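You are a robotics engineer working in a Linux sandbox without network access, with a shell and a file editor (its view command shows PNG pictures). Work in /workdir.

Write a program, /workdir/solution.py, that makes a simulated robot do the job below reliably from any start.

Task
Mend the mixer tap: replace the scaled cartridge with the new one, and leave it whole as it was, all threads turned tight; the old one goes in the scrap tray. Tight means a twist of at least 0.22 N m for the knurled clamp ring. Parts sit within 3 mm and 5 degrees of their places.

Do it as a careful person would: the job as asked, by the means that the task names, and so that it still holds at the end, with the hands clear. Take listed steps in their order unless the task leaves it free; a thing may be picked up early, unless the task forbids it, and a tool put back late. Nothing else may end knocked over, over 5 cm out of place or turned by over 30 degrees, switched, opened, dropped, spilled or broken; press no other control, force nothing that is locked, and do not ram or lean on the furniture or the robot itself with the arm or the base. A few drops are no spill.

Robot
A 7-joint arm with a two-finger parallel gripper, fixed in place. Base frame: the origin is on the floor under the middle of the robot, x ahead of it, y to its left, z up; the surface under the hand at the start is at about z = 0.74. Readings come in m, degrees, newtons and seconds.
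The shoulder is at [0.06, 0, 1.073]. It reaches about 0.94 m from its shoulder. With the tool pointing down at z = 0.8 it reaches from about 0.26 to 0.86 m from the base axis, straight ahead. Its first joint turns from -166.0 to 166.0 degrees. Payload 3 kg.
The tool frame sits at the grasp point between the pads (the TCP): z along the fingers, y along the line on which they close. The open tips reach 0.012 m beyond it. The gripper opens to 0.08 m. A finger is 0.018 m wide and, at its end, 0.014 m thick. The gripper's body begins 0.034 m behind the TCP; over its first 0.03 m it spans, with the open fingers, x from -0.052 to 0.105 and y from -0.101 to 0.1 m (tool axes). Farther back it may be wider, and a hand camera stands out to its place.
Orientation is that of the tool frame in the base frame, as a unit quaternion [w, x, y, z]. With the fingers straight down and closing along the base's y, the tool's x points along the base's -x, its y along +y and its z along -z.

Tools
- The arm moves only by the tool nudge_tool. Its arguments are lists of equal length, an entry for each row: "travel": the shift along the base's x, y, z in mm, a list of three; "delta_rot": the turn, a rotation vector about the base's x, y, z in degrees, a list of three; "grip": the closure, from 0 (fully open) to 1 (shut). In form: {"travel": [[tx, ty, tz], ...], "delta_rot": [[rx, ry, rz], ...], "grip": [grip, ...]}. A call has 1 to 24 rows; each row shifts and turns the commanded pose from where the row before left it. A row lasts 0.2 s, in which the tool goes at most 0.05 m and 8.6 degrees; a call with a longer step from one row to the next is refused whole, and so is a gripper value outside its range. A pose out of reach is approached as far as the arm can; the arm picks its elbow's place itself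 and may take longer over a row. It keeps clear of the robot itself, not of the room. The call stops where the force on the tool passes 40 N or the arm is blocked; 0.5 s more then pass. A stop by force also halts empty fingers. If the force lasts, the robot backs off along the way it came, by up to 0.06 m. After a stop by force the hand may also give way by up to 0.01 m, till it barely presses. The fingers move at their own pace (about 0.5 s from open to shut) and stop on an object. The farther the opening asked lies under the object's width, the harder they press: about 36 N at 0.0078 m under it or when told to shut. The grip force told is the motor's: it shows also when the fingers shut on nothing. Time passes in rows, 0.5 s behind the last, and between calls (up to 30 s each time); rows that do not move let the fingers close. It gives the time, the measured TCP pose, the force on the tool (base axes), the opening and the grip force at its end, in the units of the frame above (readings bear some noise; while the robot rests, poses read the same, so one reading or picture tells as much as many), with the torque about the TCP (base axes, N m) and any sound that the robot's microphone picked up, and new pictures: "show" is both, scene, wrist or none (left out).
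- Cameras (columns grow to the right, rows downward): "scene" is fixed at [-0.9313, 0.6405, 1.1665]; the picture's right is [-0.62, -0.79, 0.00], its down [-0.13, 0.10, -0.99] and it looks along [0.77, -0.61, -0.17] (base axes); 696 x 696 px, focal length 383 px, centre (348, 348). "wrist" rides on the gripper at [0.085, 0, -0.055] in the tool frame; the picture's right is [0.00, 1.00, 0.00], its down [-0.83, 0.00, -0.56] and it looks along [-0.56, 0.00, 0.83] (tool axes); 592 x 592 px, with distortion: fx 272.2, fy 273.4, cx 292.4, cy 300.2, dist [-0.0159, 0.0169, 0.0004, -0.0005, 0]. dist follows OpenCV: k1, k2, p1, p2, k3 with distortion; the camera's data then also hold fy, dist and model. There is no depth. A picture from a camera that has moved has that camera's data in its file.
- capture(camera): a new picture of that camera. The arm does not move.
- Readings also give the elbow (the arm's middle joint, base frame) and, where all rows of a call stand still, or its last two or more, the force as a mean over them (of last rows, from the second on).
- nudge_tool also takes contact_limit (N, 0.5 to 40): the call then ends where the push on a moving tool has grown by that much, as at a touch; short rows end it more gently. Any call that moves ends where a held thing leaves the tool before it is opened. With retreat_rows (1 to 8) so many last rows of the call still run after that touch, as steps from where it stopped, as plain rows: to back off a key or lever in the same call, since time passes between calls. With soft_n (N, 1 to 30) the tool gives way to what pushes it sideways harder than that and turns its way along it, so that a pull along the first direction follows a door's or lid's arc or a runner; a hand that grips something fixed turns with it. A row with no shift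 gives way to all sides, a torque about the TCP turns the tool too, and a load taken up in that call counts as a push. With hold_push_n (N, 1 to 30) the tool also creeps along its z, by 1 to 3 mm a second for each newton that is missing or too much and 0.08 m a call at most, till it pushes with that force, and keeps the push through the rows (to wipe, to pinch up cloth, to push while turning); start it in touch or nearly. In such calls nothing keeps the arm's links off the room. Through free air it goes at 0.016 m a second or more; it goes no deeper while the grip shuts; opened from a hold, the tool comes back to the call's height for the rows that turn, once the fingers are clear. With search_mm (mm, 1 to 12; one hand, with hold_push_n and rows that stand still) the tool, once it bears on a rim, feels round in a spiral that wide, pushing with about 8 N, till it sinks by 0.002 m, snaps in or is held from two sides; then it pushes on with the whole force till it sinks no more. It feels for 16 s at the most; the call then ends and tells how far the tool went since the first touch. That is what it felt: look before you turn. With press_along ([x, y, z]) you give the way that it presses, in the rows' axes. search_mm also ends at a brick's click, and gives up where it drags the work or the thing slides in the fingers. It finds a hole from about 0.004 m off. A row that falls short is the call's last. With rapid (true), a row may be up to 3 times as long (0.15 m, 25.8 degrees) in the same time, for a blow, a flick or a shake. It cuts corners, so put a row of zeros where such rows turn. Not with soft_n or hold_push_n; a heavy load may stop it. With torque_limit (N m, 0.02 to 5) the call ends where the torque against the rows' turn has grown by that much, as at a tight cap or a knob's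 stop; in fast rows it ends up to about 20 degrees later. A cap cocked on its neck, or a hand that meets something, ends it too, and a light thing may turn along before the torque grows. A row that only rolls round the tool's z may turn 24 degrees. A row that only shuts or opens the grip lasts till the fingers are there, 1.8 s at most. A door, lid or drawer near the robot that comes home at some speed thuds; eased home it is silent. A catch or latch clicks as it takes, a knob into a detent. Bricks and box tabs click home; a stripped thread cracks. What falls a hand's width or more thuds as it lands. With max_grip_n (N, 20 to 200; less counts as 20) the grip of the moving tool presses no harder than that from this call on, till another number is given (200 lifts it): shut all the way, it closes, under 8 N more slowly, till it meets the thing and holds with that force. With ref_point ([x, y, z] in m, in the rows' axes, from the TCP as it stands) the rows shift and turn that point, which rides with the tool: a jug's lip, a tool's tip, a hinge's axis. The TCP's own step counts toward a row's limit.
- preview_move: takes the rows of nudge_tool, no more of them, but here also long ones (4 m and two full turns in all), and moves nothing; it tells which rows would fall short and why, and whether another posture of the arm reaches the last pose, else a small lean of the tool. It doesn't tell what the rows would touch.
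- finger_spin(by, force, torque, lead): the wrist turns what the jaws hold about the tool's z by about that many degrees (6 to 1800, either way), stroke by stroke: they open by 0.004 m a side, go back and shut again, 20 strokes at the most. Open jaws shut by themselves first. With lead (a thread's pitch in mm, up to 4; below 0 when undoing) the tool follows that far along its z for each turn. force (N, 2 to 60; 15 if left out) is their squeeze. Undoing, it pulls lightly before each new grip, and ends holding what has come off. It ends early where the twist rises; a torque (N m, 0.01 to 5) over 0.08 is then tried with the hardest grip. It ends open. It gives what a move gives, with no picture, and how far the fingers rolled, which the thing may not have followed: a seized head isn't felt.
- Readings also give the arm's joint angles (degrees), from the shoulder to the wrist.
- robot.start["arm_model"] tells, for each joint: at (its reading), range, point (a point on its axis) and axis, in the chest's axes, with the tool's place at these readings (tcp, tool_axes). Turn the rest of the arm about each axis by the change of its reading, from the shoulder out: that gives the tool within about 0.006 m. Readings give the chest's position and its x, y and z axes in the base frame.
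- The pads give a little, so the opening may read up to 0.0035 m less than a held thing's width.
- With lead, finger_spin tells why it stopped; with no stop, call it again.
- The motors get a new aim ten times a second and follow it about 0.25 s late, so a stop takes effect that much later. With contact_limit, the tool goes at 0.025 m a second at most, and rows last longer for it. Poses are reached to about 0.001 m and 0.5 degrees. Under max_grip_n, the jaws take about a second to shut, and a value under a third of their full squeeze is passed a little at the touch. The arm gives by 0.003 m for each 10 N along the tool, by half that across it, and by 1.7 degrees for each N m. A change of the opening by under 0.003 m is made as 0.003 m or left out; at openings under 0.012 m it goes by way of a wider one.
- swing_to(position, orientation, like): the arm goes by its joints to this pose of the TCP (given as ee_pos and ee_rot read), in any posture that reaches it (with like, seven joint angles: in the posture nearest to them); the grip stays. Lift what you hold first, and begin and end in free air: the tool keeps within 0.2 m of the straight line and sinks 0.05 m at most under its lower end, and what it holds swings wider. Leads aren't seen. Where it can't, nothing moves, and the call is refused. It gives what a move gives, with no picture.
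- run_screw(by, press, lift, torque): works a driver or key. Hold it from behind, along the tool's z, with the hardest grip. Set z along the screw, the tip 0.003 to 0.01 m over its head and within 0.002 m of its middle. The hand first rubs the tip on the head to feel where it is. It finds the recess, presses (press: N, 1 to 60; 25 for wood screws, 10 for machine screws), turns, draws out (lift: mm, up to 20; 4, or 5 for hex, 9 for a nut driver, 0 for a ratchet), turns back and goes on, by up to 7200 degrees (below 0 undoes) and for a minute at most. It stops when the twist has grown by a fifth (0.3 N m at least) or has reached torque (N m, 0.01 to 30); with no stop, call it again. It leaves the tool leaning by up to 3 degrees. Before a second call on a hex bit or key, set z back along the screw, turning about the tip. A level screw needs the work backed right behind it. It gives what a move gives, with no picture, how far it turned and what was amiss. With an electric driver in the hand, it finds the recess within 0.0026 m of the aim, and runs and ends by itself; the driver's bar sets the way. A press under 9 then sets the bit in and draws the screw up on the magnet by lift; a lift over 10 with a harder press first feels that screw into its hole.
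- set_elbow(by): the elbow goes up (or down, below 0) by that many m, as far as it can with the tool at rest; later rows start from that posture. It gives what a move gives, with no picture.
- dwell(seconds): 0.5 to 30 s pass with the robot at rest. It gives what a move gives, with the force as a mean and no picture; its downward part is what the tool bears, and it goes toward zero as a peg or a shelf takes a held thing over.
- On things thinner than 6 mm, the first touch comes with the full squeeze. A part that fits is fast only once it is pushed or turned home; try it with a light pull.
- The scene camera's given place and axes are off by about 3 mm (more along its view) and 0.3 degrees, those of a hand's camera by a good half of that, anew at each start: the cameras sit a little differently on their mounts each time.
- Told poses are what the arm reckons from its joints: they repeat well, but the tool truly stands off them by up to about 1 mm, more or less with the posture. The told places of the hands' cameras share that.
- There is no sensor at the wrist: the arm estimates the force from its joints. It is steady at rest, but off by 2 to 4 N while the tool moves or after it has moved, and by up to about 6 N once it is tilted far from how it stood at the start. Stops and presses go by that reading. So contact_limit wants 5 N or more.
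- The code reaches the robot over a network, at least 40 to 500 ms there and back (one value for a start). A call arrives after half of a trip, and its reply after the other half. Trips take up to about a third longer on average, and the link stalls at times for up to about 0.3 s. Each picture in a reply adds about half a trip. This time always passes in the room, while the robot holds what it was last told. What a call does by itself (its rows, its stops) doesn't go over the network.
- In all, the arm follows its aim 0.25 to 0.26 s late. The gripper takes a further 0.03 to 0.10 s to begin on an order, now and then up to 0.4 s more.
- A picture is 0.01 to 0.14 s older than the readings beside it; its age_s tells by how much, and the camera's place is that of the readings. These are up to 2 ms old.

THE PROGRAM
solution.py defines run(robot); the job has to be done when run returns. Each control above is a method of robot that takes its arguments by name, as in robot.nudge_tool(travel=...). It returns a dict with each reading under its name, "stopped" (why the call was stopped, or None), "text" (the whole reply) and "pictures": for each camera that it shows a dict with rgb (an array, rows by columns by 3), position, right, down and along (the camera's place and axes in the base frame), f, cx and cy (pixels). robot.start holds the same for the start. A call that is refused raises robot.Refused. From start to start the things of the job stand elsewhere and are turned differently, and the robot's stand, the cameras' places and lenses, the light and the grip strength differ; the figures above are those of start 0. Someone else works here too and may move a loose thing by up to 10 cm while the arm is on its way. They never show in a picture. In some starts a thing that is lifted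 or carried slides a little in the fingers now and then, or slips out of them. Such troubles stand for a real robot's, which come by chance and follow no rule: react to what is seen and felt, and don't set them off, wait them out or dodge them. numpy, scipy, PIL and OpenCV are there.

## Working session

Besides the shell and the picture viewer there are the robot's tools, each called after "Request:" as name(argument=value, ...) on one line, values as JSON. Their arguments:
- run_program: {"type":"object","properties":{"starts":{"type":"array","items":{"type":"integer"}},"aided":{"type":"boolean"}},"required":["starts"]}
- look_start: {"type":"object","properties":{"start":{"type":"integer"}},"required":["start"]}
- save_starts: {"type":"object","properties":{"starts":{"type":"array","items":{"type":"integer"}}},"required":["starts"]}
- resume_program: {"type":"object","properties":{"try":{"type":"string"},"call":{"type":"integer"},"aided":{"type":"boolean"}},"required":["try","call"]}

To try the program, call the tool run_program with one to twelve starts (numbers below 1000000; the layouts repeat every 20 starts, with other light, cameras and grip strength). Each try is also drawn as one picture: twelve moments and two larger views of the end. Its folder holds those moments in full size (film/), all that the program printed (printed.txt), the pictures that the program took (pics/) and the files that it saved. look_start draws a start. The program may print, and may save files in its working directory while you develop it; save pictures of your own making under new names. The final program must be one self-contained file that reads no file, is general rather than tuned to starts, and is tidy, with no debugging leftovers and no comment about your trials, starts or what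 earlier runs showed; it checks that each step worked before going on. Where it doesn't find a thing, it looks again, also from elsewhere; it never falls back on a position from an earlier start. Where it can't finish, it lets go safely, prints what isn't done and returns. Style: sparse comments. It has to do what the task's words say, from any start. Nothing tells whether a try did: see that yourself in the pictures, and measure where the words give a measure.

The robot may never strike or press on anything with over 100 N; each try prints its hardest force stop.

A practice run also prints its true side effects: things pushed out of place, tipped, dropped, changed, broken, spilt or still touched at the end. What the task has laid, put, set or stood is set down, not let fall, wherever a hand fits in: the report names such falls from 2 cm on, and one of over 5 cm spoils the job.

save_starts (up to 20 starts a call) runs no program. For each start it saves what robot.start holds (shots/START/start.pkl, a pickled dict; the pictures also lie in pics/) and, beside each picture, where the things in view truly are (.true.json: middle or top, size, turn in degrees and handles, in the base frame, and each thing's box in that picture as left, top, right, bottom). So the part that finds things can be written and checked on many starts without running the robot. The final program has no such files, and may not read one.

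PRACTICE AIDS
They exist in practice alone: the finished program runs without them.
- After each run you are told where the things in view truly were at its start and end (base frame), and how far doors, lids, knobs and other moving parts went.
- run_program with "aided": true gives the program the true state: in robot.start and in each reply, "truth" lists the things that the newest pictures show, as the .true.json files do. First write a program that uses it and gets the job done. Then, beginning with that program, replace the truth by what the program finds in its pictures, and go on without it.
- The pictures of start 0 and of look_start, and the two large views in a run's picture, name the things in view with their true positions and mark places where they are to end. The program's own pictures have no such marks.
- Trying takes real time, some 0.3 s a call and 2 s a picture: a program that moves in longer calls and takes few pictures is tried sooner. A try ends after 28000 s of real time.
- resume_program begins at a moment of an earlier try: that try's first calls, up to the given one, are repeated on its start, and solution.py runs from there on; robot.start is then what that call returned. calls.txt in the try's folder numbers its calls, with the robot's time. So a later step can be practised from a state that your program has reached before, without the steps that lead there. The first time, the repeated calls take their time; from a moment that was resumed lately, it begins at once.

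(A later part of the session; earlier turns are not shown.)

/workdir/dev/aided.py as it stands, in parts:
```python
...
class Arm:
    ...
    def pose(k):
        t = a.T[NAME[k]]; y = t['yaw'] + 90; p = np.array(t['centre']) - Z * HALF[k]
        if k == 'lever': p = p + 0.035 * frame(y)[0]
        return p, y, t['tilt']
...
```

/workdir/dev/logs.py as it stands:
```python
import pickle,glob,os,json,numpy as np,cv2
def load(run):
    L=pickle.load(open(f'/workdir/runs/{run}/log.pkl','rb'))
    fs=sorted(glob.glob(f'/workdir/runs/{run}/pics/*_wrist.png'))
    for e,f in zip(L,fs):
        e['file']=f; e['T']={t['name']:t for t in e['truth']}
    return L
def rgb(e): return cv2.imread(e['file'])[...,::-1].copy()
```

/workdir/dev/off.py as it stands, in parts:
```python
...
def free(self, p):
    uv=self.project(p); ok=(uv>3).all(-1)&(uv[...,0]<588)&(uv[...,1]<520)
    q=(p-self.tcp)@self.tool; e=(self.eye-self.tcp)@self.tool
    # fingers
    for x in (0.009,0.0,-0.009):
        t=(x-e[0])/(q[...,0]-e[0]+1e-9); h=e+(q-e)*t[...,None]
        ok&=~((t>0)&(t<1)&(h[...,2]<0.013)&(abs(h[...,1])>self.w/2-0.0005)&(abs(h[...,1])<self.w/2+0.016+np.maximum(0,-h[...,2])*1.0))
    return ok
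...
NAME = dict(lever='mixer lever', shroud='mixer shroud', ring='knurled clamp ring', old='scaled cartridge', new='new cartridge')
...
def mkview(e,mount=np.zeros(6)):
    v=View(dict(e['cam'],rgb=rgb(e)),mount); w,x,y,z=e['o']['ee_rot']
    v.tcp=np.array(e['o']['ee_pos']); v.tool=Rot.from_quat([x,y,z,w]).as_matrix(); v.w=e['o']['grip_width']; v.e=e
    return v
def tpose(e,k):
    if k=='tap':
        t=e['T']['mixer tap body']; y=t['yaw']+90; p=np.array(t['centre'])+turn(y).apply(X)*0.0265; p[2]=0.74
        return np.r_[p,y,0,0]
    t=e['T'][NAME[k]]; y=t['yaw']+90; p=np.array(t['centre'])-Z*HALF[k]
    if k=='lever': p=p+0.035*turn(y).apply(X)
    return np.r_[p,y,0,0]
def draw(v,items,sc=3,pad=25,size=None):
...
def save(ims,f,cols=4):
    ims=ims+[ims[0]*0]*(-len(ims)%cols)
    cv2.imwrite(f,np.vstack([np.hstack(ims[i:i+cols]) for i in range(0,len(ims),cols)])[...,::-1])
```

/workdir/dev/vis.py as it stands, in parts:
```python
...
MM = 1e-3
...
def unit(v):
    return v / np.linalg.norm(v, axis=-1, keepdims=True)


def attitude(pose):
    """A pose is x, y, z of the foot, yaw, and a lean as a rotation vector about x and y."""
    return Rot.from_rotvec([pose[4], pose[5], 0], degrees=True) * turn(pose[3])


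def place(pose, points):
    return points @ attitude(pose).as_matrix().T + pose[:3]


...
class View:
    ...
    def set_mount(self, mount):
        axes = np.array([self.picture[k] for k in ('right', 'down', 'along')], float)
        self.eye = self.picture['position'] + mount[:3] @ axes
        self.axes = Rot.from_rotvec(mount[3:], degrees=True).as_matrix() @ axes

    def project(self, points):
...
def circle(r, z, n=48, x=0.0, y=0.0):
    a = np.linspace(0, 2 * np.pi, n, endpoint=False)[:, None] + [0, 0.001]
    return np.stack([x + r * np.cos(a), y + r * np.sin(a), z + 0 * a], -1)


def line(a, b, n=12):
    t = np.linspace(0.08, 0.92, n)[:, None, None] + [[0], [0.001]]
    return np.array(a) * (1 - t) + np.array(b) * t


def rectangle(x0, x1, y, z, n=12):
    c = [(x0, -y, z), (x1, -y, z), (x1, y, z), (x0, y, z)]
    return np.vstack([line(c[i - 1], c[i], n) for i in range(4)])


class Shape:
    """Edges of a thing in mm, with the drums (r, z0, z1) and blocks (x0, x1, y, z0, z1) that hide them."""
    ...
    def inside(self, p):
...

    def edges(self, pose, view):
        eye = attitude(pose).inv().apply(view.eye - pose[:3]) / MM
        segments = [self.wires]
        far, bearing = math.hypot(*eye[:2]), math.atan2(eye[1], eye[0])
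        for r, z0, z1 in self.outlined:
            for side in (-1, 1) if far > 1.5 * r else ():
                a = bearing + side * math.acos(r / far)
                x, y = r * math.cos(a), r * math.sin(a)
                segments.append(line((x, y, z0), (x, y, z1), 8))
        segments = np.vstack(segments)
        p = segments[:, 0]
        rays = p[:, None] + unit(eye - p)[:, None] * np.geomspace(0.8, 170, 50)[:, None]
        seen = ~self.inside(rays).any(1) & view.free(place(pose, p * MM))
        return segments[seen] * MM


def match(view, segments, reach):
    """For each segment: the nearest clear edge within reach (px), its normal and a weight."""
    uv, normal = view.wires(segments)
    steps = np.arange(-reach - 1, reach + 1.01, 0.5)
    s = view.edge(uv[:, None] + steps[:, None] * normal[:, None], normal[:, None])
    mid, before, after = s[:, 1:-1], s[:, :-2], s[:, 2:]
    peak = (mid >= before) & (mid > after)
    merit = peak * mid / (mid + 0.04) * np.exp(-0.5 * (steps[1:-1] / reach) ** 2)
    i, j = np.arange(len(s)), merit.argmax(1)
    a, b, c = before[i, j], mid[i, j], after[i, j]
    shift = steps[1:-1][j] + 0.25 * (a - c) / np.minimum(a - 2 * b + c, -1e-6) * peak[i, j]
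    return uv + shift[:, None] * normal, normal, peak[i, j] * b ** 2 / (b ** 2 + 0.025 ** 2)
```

View /tmp/a.png

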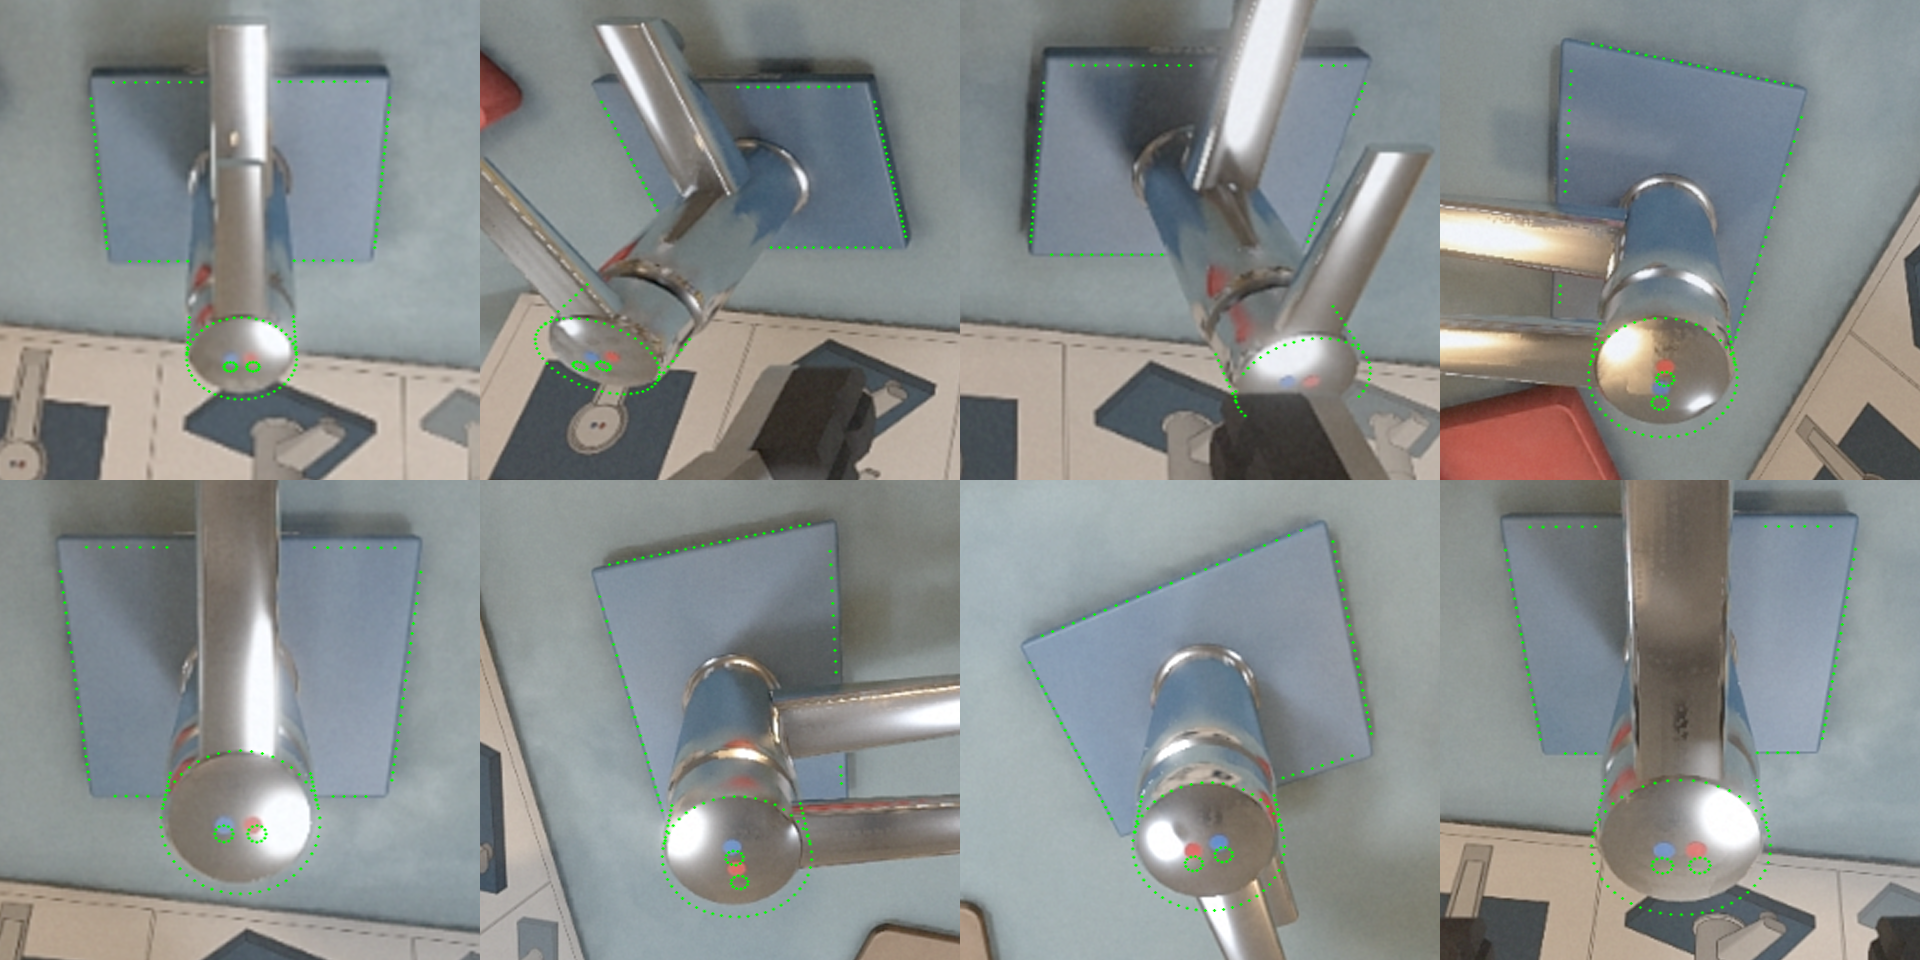

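```bash
cd /workdir/dev; python3 - <<'E'
s=open('vis.py').read()
a=s.index("    def edges(self, pose, view):"); b=s.index("def match(")
s=s[:a]+'''    def all_edges(self, eye):
        segments = [self.wires]
        far, bearing = math.hypot(*eye[:2]), math.atan2(eye[1], eye[0])
        for r, z0, z1 in self.outlined:
            for side in (-1, 1):
                a = bearing + side * math.acos(min(r / far, 1))
                x, y = r * math.cos(a), r * math.sin(a)
                segments.append(line((x, y, z0), (x, y, z1), 8))
        return np.vstack(segments)

    def seen(self, pose, view):
        eye = attitude(pose).inv().apply(view.eye - pose[:3]) / MM
        p = self.all_edges(eye)[:, 0]
        rays = p[:, None] + unit(eye - p)[:, None] * np.geomspace(0.8, 170, 50)[:, None]
        return eye, ~self.inside(rays).any(1) & view.free(place(pose, p * MM))

    def edges(self, pose, view):
        eye, seen = self.seen(pose, view)
        return self.all_edges(eye)[seen] * MM


'''+s[b:]
open('vis.py','w').write(s)
E
cat >> off.py <<'E'
def bundle(build,x,sig,reaches=(6,4,3,2,2),verbose=True):
    """build(x)-> list of (view, mount, shape, pose)"""
    x0=np.array(x,float); x=x0.copy(); sig=np.array(sig,float)
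    for r in reaches:
        C=[]
        for v,m,s,p in build(x):
            v.set_mount(m); eye,seen=s.seen(p,v)
            C.append((eye,seen,*match(v,place(p,s.all_edges(eye)[seen]*MM),r)))
        def res(u,raw=False):
            out=[]
            for (v,m,s,p),(eye,seen,uv,n,w) in zip(build(x0+u*sig),C):
                v.set_mount(m); d=((v.project(place(p,s.all_edges(eye)[seen][:,0]*MM))-uv)*n).sum(1); out.append(d)
            return out if raw else np.concatenate(out)
        u=(x-x0)/sig; W0=np.concatenate([c[4] for c in C])
        d=res(u); J=np.array([(res(u+1e-3*e)-d)/1e-3 for e in np.eye(len(u))]).T; du=np.zeros(len(u))
        for it in range(12):
            w=W0/(1+((d+J@du)/max(0.35,r/5))**2)/0.7**2
            du=-np.linalg.solve(J.T@(J*w[:,None])+np.eye(len(u)),J.T@(w*d)+u)
        x=x0+(u+du)*sig; d=res(u+du)
    sd=np.sqrt(np.diag(np.linalg.inv(J.T@(J*w[:,None])+np.eye(len(u)))))*sig
    if verbose: print('support %.2f'%np.mean(W0*(abs(d)<0.7)),'mad %.2f'%np.median(abs(d[W0>.3])))
    for v,m,s,p in build(x): v.set_mount(m)
    return x,sd
np.set_printoptions(precision=2,suppress=True,linewidth=200)
E
cat > d1.py <<'E'
from off import *
def tap(d):
    return Shape([rectangle(-d[0],d[1],d[2],d[3],24)],drums=[(28,14,20),(24,14,156)],blocks=[(-110,0,15,35,75),(-95,0,14,140,160)])
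def lever(d):
    return Shape([circle(d[0],d[1]),circle(d[3],d[4],12,d[5],d[2]),circle(d[3],d[4],12,d[5],-d[2])],drums=[(21,0,d[1])])
ims=[]
for run in ['017_start3','017_start5','017_start9','017_start12','016_start1']:
    L=load(run); V=[mkview(e) for e in L[1:10]]
    c0=tpose(L[1],'shroud'); c0[2]=0.74
    def build(x):
        m=np.r_[x[:3]*MM,x[3:6]]; c=c0+np.r_[x[6:8]*MM,0,x[8],0,0]; T=tap(x[9:13]); H=lever(x[13:19])
        return [(v,m,T,c) for v in V]+[(v,m,H,c+np.r_[x[19:21]*MM,0.128,0,0,0]) for v in V]
    x,sd=bundle(build,[0]*9+[60,55,75,14]+[21.5,23,4.5,2.5,26.5,0]+[0,0],[2]*3+[.3]*3+[1,1,.5]+[3,3,3,3]+[1,3,1,1,3,1]+[.5,.5],(4,4,3,2,2))
    print(run,x[:6],x[6:9],x[9:13],x[13:19],x[19:]); print('    ',sd)
    B=build(x)
    for i in (0,3,5,8): ims.append(draw(V[i],[B[i][2:],B[i+9][2:]]))
save(ims[:12],'/tmp/a.png')
E
time python3 d1.py
```

```text
support 0.72 mad 0.35
017_start3 [ 0.83 -1.39 -0.15  0.05  0.05 -0.22] [ 0.14 -0.19 -0.25] [60.02 55.04 74.7  15.65] [19.96 23.88  4.    2.66 25.58 -0.06] [ 0.19 -0.2 ]
     [0.08 0.74 1.08 0.03 0.02 0.03 0.31 0.31 0.07 0.45 0.45 0.07 1.31 0.04 1.3  0.06 0.04 1.3  0.09 0.31 0.31]
support 0.76 mad 0.33
017_start5 [ 0.45  0.85  0.09 -0.15 -0.01 -0.19] [ 0.76  0.12 -0.17] [58.94 54.94 74.75 14.98] [19.95 22.87  4.    2.64 24.61 -0.12] [-0.23 -0.35]
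     [0.08 0.73 1.08 0.03 0.02 0.03 0.31 0.31 0.06 0.45 0.45 0.07 1.3  0.04 1.3  0.05 0.04 1.3  0.08 0.31 0.31]
support 0.72 mad 0.35
017_start9 [ 1.38 -0.39  1.31  0.09  0.16  0.14] [ 0.48 -0.3  -0.02] [60.25 54.99 74.61 16.13] [19.93 23.99  4.01  2.67 25.81  0.02] [ 0.23 -0.18]
     [0.08 0.74 1.09 0.03 0.02 0.03 0.31 0.31 0.07 0.45 0.45 0.07 1.32 0.04 1.31 0.06 0.04 1.31 0.09 0.31 0.31]
support 0.70 mad 0.33
017_start12 [-1.17  0.29  0.38  0.13 -0.09 -0.13] [-1.18  0.26 -0.07] [59.1  54.75 74.62 14.01] [19.97 22.06  3.78  0.05 27.59 -0.73] [ 0.21 -0.47]
     [0.09 0.74 1.08 0.03 0.02 0.03 0.31 0.31 0.06 0.45 0.45 0.07 1.31 0.04 1.3  0.11 0.08 1.31 0.13 0.31 0.31]
support 0.68 mad 0.36
016_start1 [-1.15  1.39  0.04 -0.07 -0.21  0.11] [-2.07 -0.11  0.01] [59.08 54.33 74.71 13.38] [19.93 21.21  3.78  0.03 26.54 -0.66] [ 0.53 -0.03]
     [0.09 0.74 1.09 0.03 0.02 0.03 0.06 0.44 0.07 0.45 0.45 0.07 1.31 0.04 1.31 0.11 0.08 1.31 0.13 0.07 0.44]
real	0m3.350s
user	0m3.155s
sys	0m0.371s
```

View /tmp/a.png

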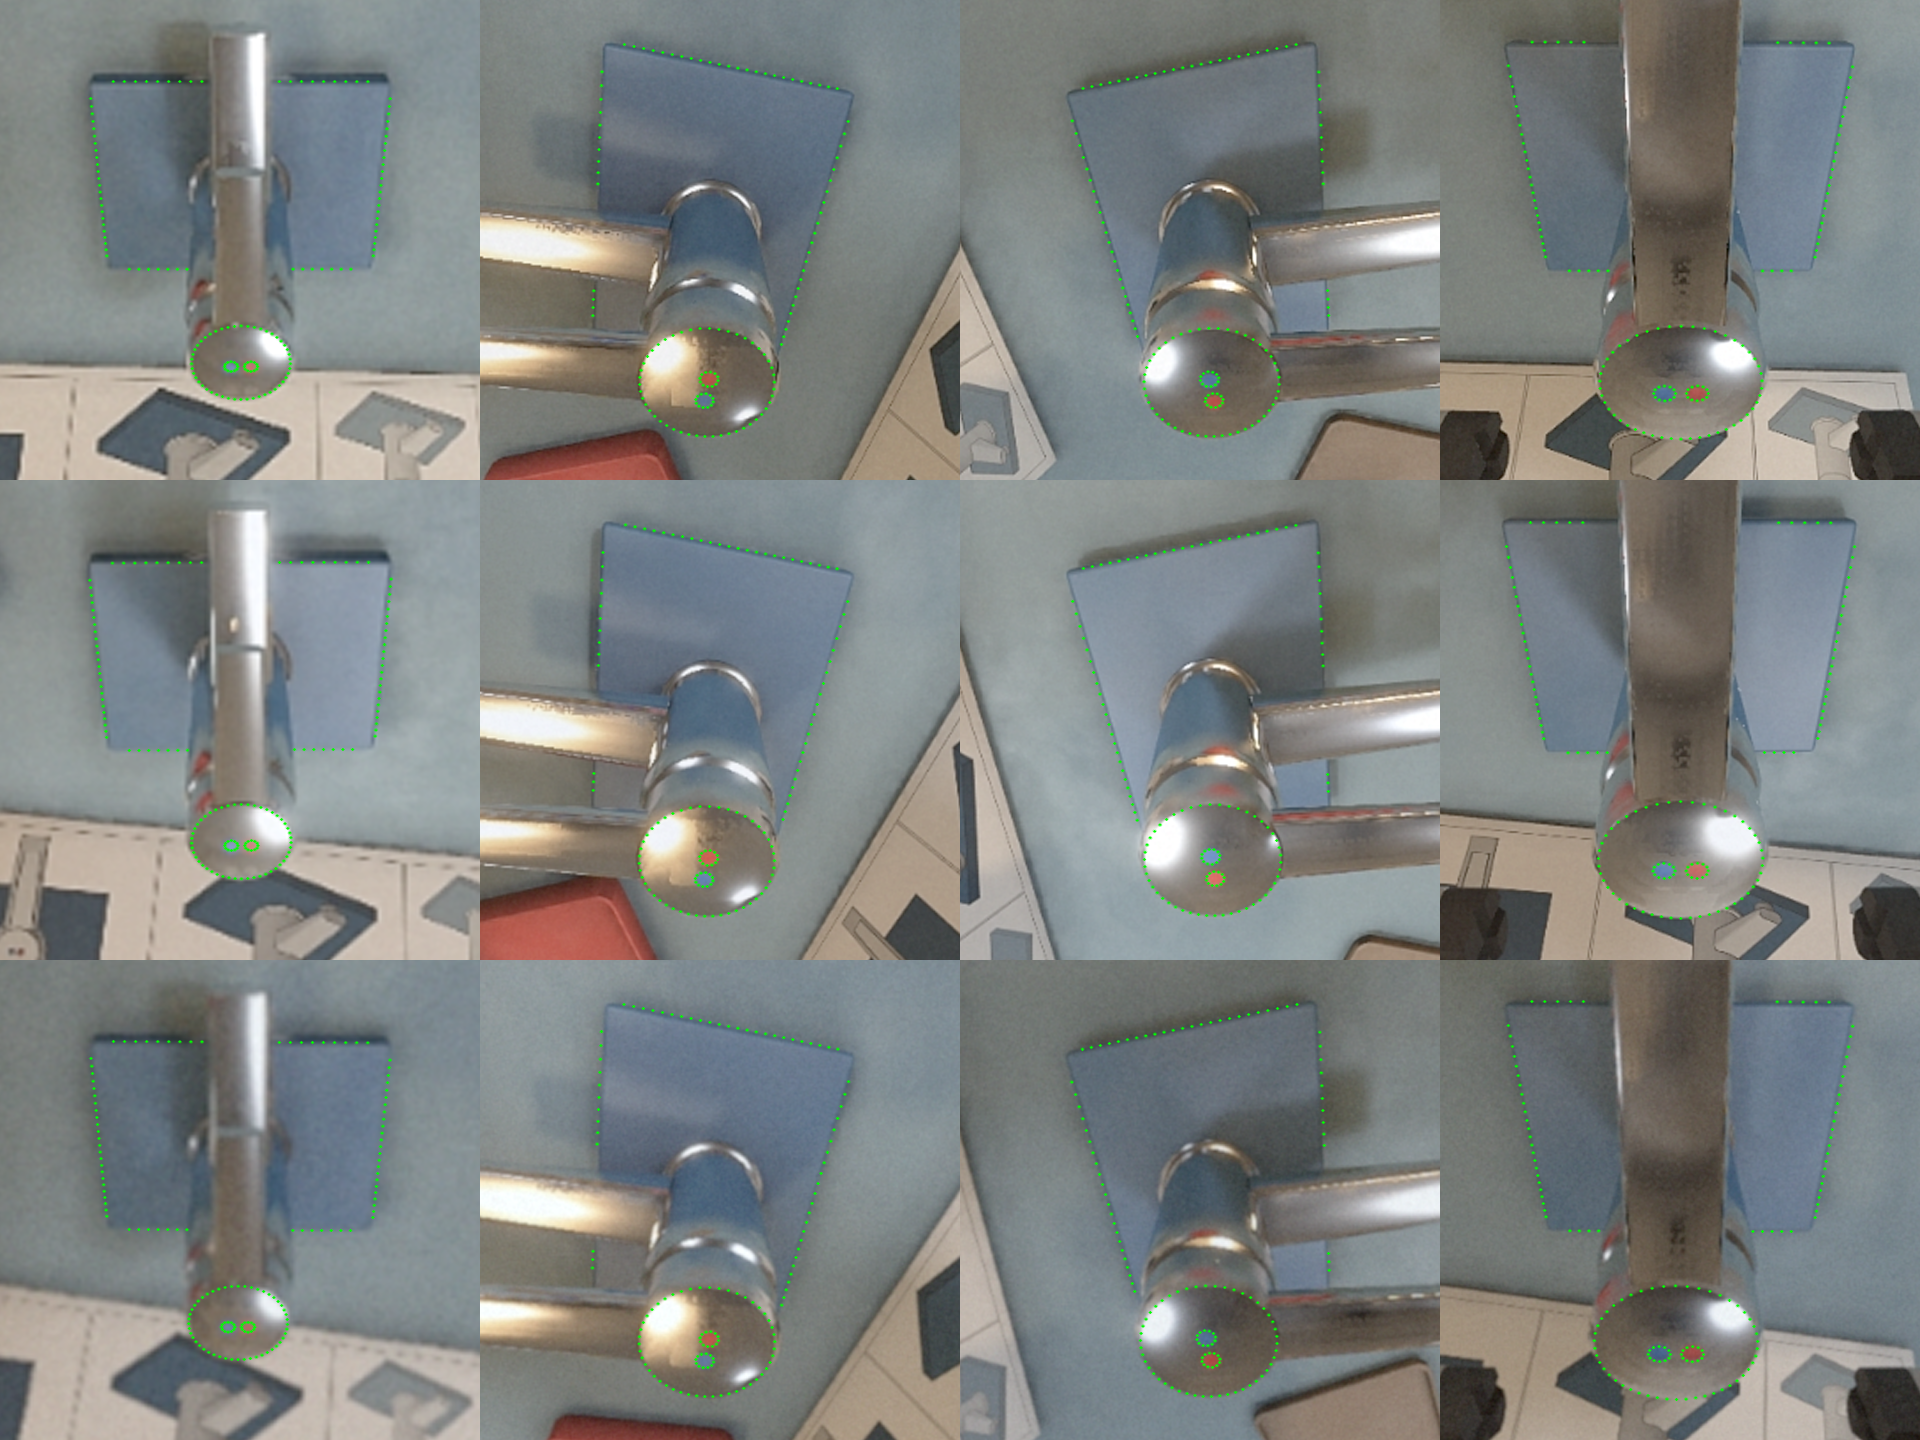

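```bash
cd /workdir/dev; cat > d2.py <<'E'
from off import *
import pickle
RUNS=['017_start3','017_start5','017_start9','017_start12']
def tap(zp):
    return Shape([rectangle(-60,55,74.7,zp,24)],drums=[(28,14,20),(24,14,156)],blocks=[(-110,0,15,35,75),(-95,0,14,140,160)])
def lever(d):
    return Shape([circle(d[0],d[1]),circle(2.65,d[2],12,0,4),circle(2.65,d[2],12,0,-4),line((-25,d[3],d[5]),(-d[7],d[4],d[6])),line((-25,-d[3],d[5]),(-d[7],-d[4],d[6])),line((-d[7],d[4],d[6]),(-d[7],-d[4],d[6]),5)],drums=[(19.5,0,d[1])])
def ring(d):
    return Shape([circle(d[0],19),circle(d[1],19)],drums=[(19,0,19)])
def shroud(d):
    return Shape([circle(d[0],d[1]),circle(d[2],d[3])],drums=[(21,0,d[1])])
def body(d):
    return Shape([circle(d[0],108),circle(d[1],108)],drums=[(12.5,100,120),(6,100,139)])
ims=[]; MOUNT={}
for run in RUNS:
    L=load(run); V=[mkview(e) for e in L[1:10]]
    get=lambda t:[mkview(e) for e in L if e['tag']==t]
    c0=tpose(L[1],'shroud'); c0[2]=0.74
    PL=get('parked lever'); PS=get('parked shroud'); PR=get('parked ring')
    ring_v=PR+get('approach ring'); 
    OS=get('on tap shroud'); OR=get('on tap ring'); OO=get('on tap old')
    pl=tpose(PL[0].e,'lever'); ps=tpose(PS[0].e,'shroud'); pr=tpose(PR[0].e,'ring'); pl[2]=ps[2]=pr[2]=0.74
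    ring_v=[v for v in ring_v if np.linalg.norm(tpose(v.e,'ring')[:2]-pr[:2])<0.0015]
    sh_v=[v for v in PS+PR+get('approach shroud') if NAME['shroud'] in v.e['T'] and np.linalg.norm(tpose(v.e,'shroud')[:2]-ps[:2])<0.0015]
    lv_v=[v for v in PL+get('approach lever') if np.linalg.norm(tpose(v.e,'lever')[:2]-pl[:2])<0.0015]
    def build(x):
        m=np.r_[x[:3]*MM,x[3:6]]; c=c0+np.r_[x[6:8]*MM,0,x[8],0,0]; T=tap(x[9]); H=lever(x[10:18]); R=ring(x[18:20]); S=shroud(x[20:24]); B=body(x[24:26])
        up=lambda z:c+np.r_[0,0,z*MM,0,0,0]
        sh=lambda p,i:p+np.r_[x[i:i+2]*MM,0,x[35] if p is pl else 0,0,0]
        return [(v,m,T,c) for v in V+OS+OR+OO]+[(v,m,H,up(x[26])) for v in V]+[(v,m,S,up(x[27])) for v in OS]+[(v,m,R,up(x[28])) for v in OR]+[(v,m,B,c) for v in OO]+\
          [(v,m,H,sh(pl,29)) for v in lv_v]+[(v,m,S,sh(ps,31)) for v in sh_v]+[(v,m,R,sh(pr,33)) for v in ring_v]
    x,sd=bundle(build,[0]*9+[14]+[20,22,23.8,10.5,9,18,27,92]+[20,13]+[22.5,15,10,19]+[23.5,20]+[128,108,101]+[0]*7,[2]*3+[.3]*3+[1,1,.5]+[3]+[1,2,2,2,2,4,4,2]+[1,1]+[1,2,1,1]+[1,1]+[.5]*3+[1]*7,(5,4,3,3,2,2))
    print(run,'mount',x[:6],x[6:9],'plate',x[9:10],'\n lever',x[10:18],'ring',x[18:20],'shroud',x[20:24],'body',x[24:26],'seats',x[26:29],x[29:])
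    B=build(x); MOUNT[run]=np.r_[x[:3]*MM,x[3:6]]
    if run in RUNS[1:3]:
        for i in (15,20,21,22,23,24,24+len(lv_v),len(B)-1): ims.append(draw(B[i][0],[B[i][2:]]))
save(ims,'/tmp/a.png'); pickle.dump(MOUNT,open('mount.pkl','wb'))
E
time python3 d2.py
```

```text
support 0.71 mad 0.36
017_start3 mount [ 1.22 -1.92  1.06  0.03  0.13 -0.2 ] [ 0.17 -0.34 -0.15] plate [14.95] 
 lever [19.93 22.94 24.51 10.31  8.29 16.03 26.78 91.95] ring [20.66 12.62] shroud [22.48 15.85  9.73 18.82] body [23.87 20.78] seats [128.   109.15 100.75] [ 0.69 -0.11 -0.13 -0.02  0.   -0.72 -0.4 ]
support 0.76 mad 0.32
017_start5 mount [ 0.74  0.8   0.6  -0.15  0.07 -0.16] [ 0.66 -0.08 -0.02] plate [14.91] 
 lever [19.88 22.73 24.42 10.88  7.64 19.31 29.25 91.78] ring [20.15 12.48] shroud [22.55 15.39  9.72 18.52] body [23.83 20.75] seats [128.   108.46 100.36] [ 0.09 -0.56  0.96 -0.43  0.33 -0.43 -0.11]
support 0.72 mad 0.36
017_start9 mount [ 1.67 -1.3   2.44  0.13  0.24  0.1 ] [ 0.67 -0.46  0.04] plate [14.81] 
 lever [19.92 22.58 24.37 10.58  7.94 13.43 29.08 91.87] ring [20.26 12.3 ] shroud [22.57 15.43  9.54 18.39] body [23.83 20.35] seats [128.01 107.95 100.87] [ 0.2   0.51  0.96 -0.06  0.65  0.22  0.1 ]
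support 0.73 mad 0.35
017_start12 mount [-0.92  0.86 -0.38  0.12 -0.01 -0.09] [-1.05 -0.23  0.11] plate [15.17] 
 lever [19.93 23.14 24.76 10.16  8.11 21.06 28.7  91.96] ring [20.35 12.39] shroud [22.66 15.68  9.58 18.7 ] body [20.83 20.79] seats [127.91 108.05 100.62] [-1.03  0.04 -0.41  0.56 -0.94 -0.34 -0.05]
real	0m6.865s
user	0m8.877s
sys	0m0.684s
```

View /tmp/a.png

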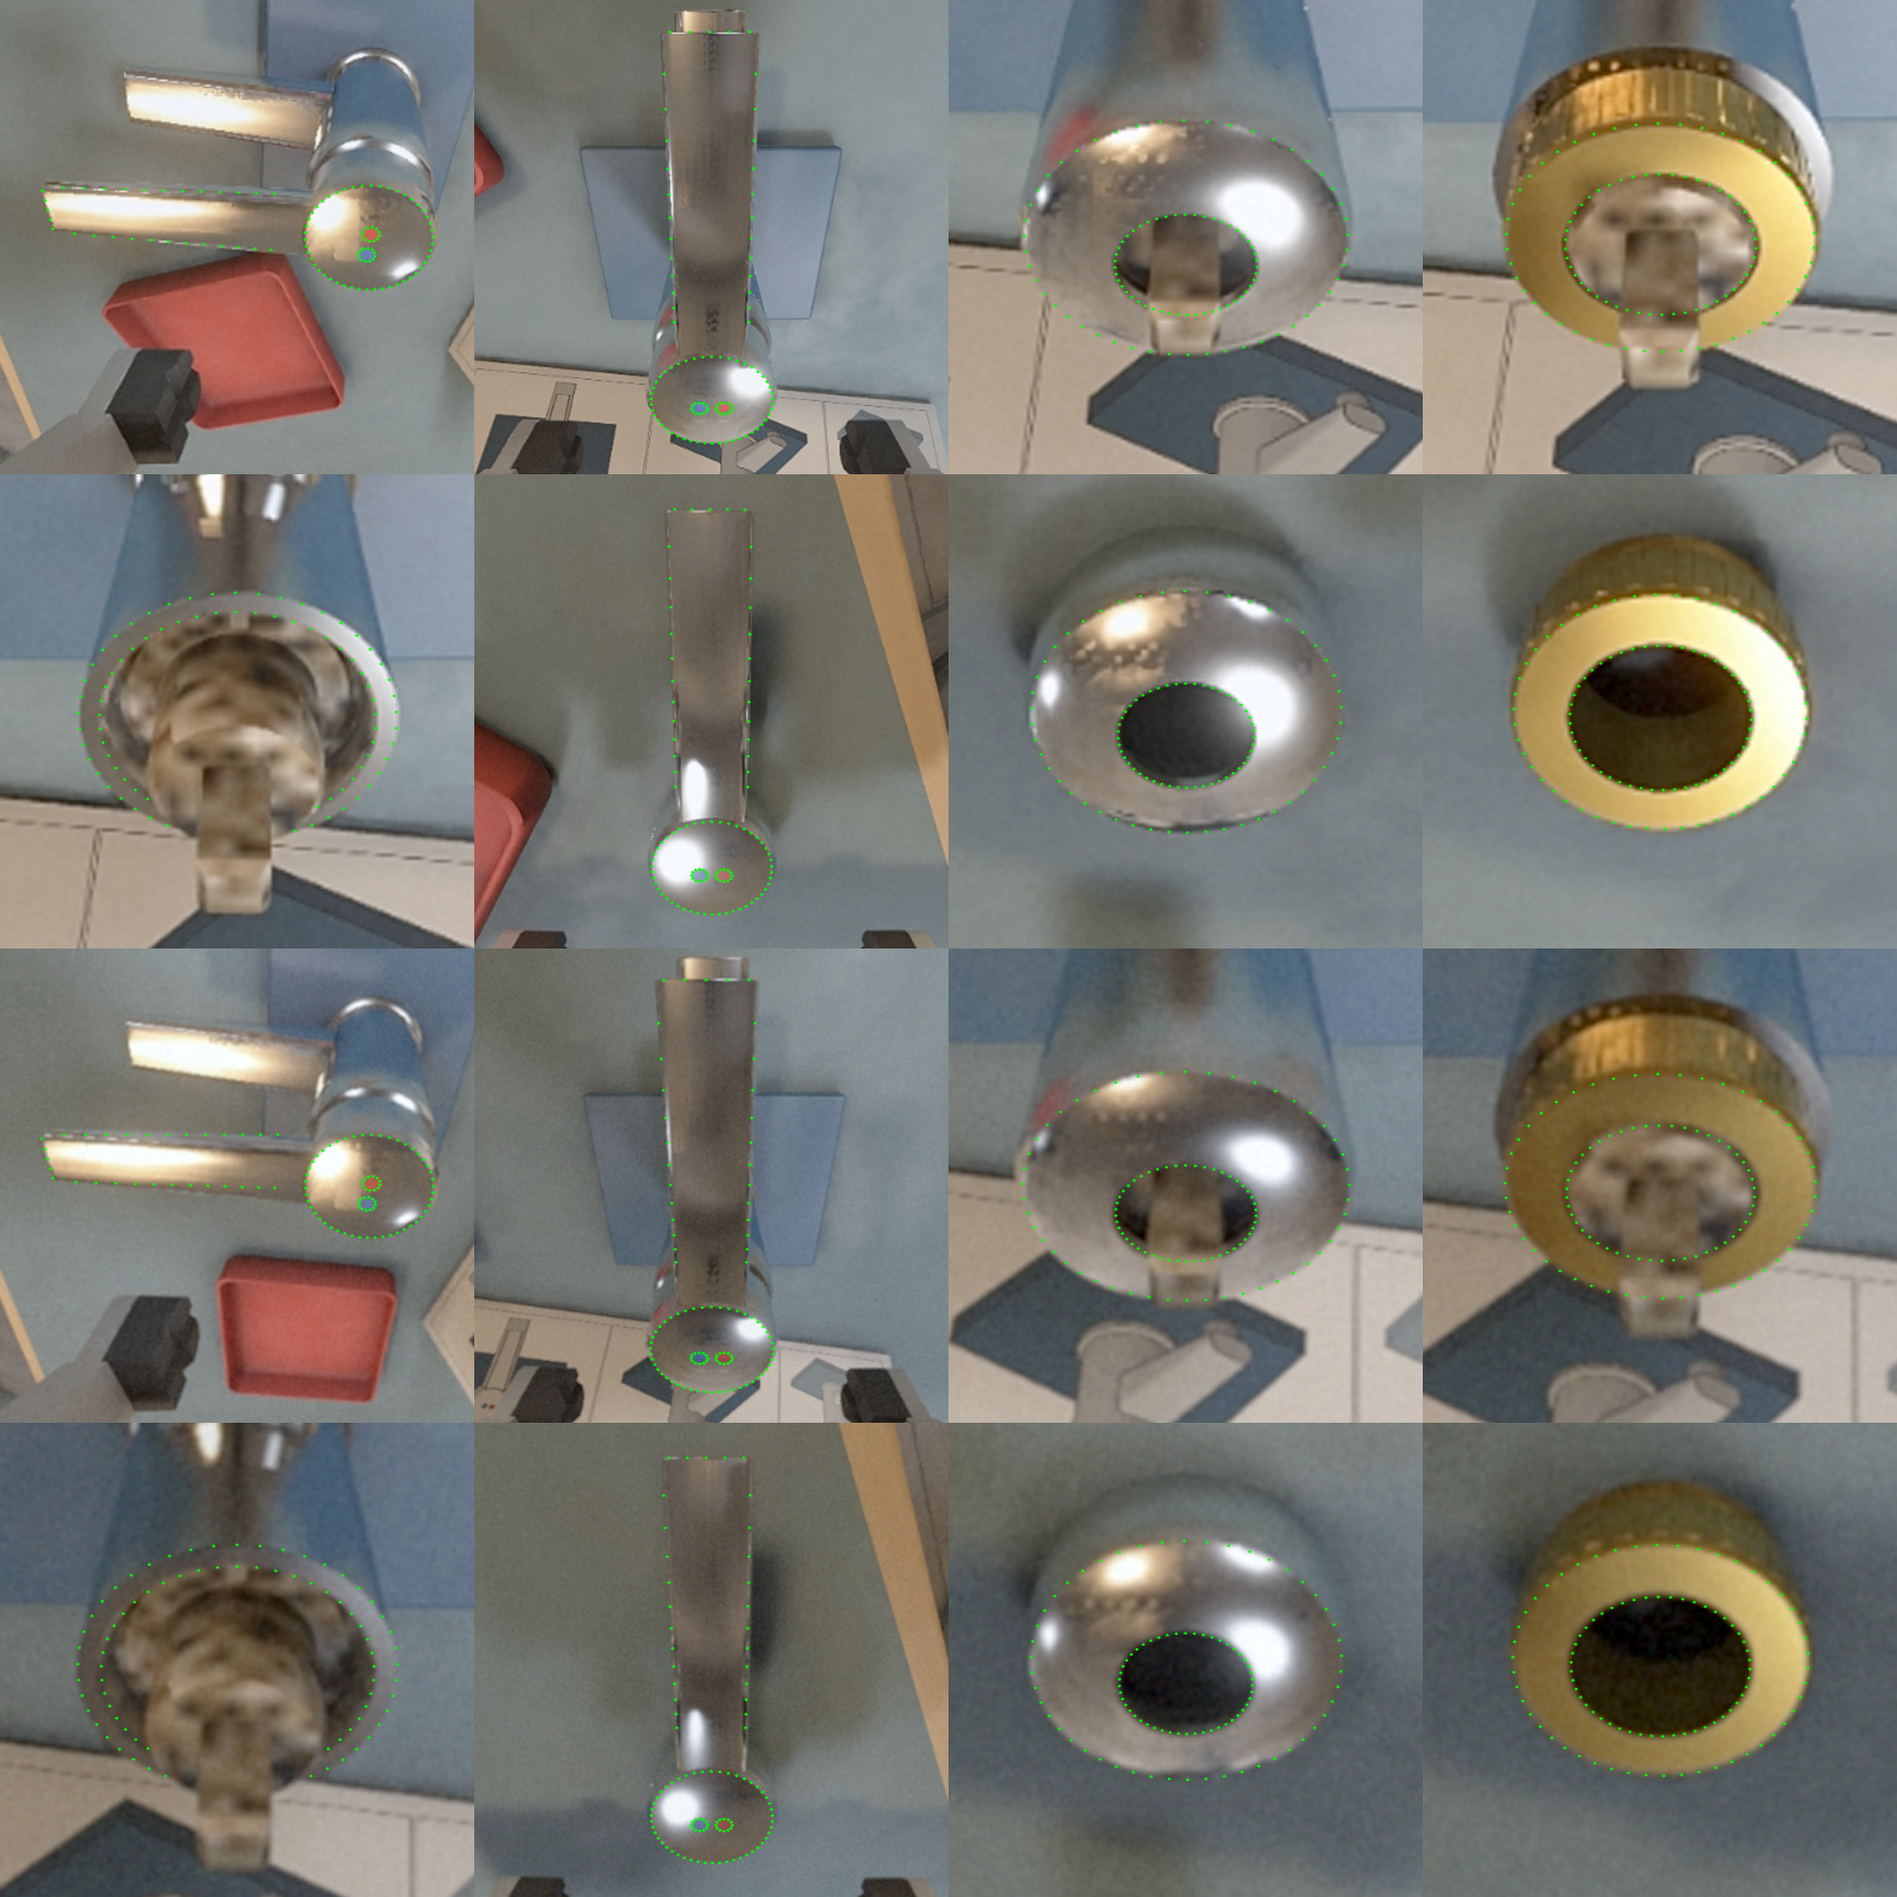

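```bash
cd /workdir/dev; cat > d3.py <<'E'
from off import *
import pickle
MOUNT=pickle.load(open('mount.pkl','rb'))
def cart(d):
    r1,z1,r2,z2,s,z3,xr,w,m0,m1,mw,z0=d
    W=[circle(r1,z1),circle(r2,z2,36),circle(r2,z1,36),circle(r1,z0,36),rectangle(-s,s,s,z3,4),rectangle(-m0,-m1,mw,z1+.2,3)]
    W+=[line((a*s,b*s,z2),(a*s,b*s,z3),6) for a in (-1,1) for b in (-1,1)]
    W+=[line((-xr,b*w,0),(-xr,b*w,z1),8) for b in (-1,1)]+[line((-xr,-w,z),(-xr,w,z),3) for z in (0,z1)]
    return Shape(W,outlined=[(r1,0,z1),(r2,z1,z2)],blocks=[(-s,s,s,z2,z3),(-xr,0,w,0,z1)])
ims=[]
for run in MOUNT:
    L=load(run); m=MOUNT[run]
    get=lambda t:[mkview(e,m) for e in L if e['tag']==t]
    A=get('approach new')+get('far new'); H=get('picked new')+get('up new')+get('over new')+get('aligned new')
    pa=tpose(A[0].e,'new'); print(pa); ph=[tpose(v.e,'new') for v in H]; pa[2]=round(pa[2]/0.004)*0.004
    def build(x):
        S=cart(x[:12])
        return [(v,m,S,pa+np.r_[x[12:14]*MM,0,x[14],0,0]) for v in A]+[(v,m,S,p+np.r_[x[15+6*i:18+6*i]*MM,x[18+6*i:21+6*i]]) for i,(v,p) in enumerate(zip(H,ph))]
    x,sd=bundle(build,[17.5,30,12,49,4.5,68,19.5,3,17,13,1.2,0]+[0]*27,[1,2,1,2,1,.3,1,1,1,1,.5,1]+[1,1,1]+[1,1,.7,1,1,1]*4,(5,4,3,3,2,2))
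    print(run,x[:12],x[12:15],'\n',x[15:].reshape(-1,6))
    B=build(x)
    for i in (0,1,len(A),len(A)+2): ims.append(draw(B[i][0],[B[i][2:]],pad=10))
save(ims,'/tmp/a.png')
E
time python3 d3.py
```

```text
[  0.43   0.38   0.74 206.     0.     0.  ]
support 0.59 mad 0.43
017_start3 [17.09 30.26 11.58 50.59  4.52 67.9  18.9   3.54 19.43 12.36  1.58  3.39] [-0.32 -0.82 -1.  ] 
 [[ 1.29 -1.64 -0.18 -0.32 -0.77 -1.5 ]
 [ 0.44 -1.75 -0.74 -0.19 -0.91 -1.2 ]
 [-0.03  0.72 -1.26 -0.06  0.19  1.48]
 [ 0.26  0.5  -0.09 -0.33  0.13  1.49]]
[  0.36  -0.32   0.74 256.     0.     0.  ]
support 0.62 mad 0.39
017_start5 [17.2  29.18 11.77 49.84  4.45 67.3  18.91  3.68 19.58 12.27  1.6   2.18] [ 0.06 -1.62  0.55] 
 [[-0.62 -1.31 -1.   -0.28  1.4   0.87]
 [-0.46 -1.3  -0.94 -0.38  1.55  0.97]
 [ 0.52 -1.45 -0.92 -0.1   0.25  1.99]
 [ 0.65 -1.25 -0.74  0.02  0.43  2.08]]
[ 0.43  0.37  0.74 25.    0.    0.  ]
support 0.58 mad 0.45
017_start9 [17.17 28.48 11.75 49.29  4.48 66.97 19.15  3.65 19.51 12.07  1.6   1.44] [2.49 0.66 0.5 ] 
 [[ 1.51  1.04 -0.38  0.1  -0.54  1.77]
 [ 1.96  0.38 -0.81  0.09 -0.24  1.42]
 [ 1.08  1.06 -0.12 -0.23 -0.99  1.46]
 [ 1.36  1.   -0.26 -0.2  -1.17  1.56]]
[  0.51   0.41   0.74 226.     0.     0.  ]
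support 0.59 mad 0.45
017_start12 [17.24 29.05 11.81 49.86  4.55 67.4  18.98  3.63 19.4  12.24  1.73  1.81] [-0.98 -1.25  0.01] 
 [[-0.21 -2.54 -1.11 -0.   -0.33 -2.1 ]
 [-0.11 -2.33 -0.27  0.04 -0.58 -1.99]
 [-0.41  0.96 -0.4  -0.29 -0.11  2.32]
 [-0.66  0.9  -0.49  0.14  0.08  2.4 ]]
real	0m3.335s
user	0m5.126s
sys	0m0.173s
```

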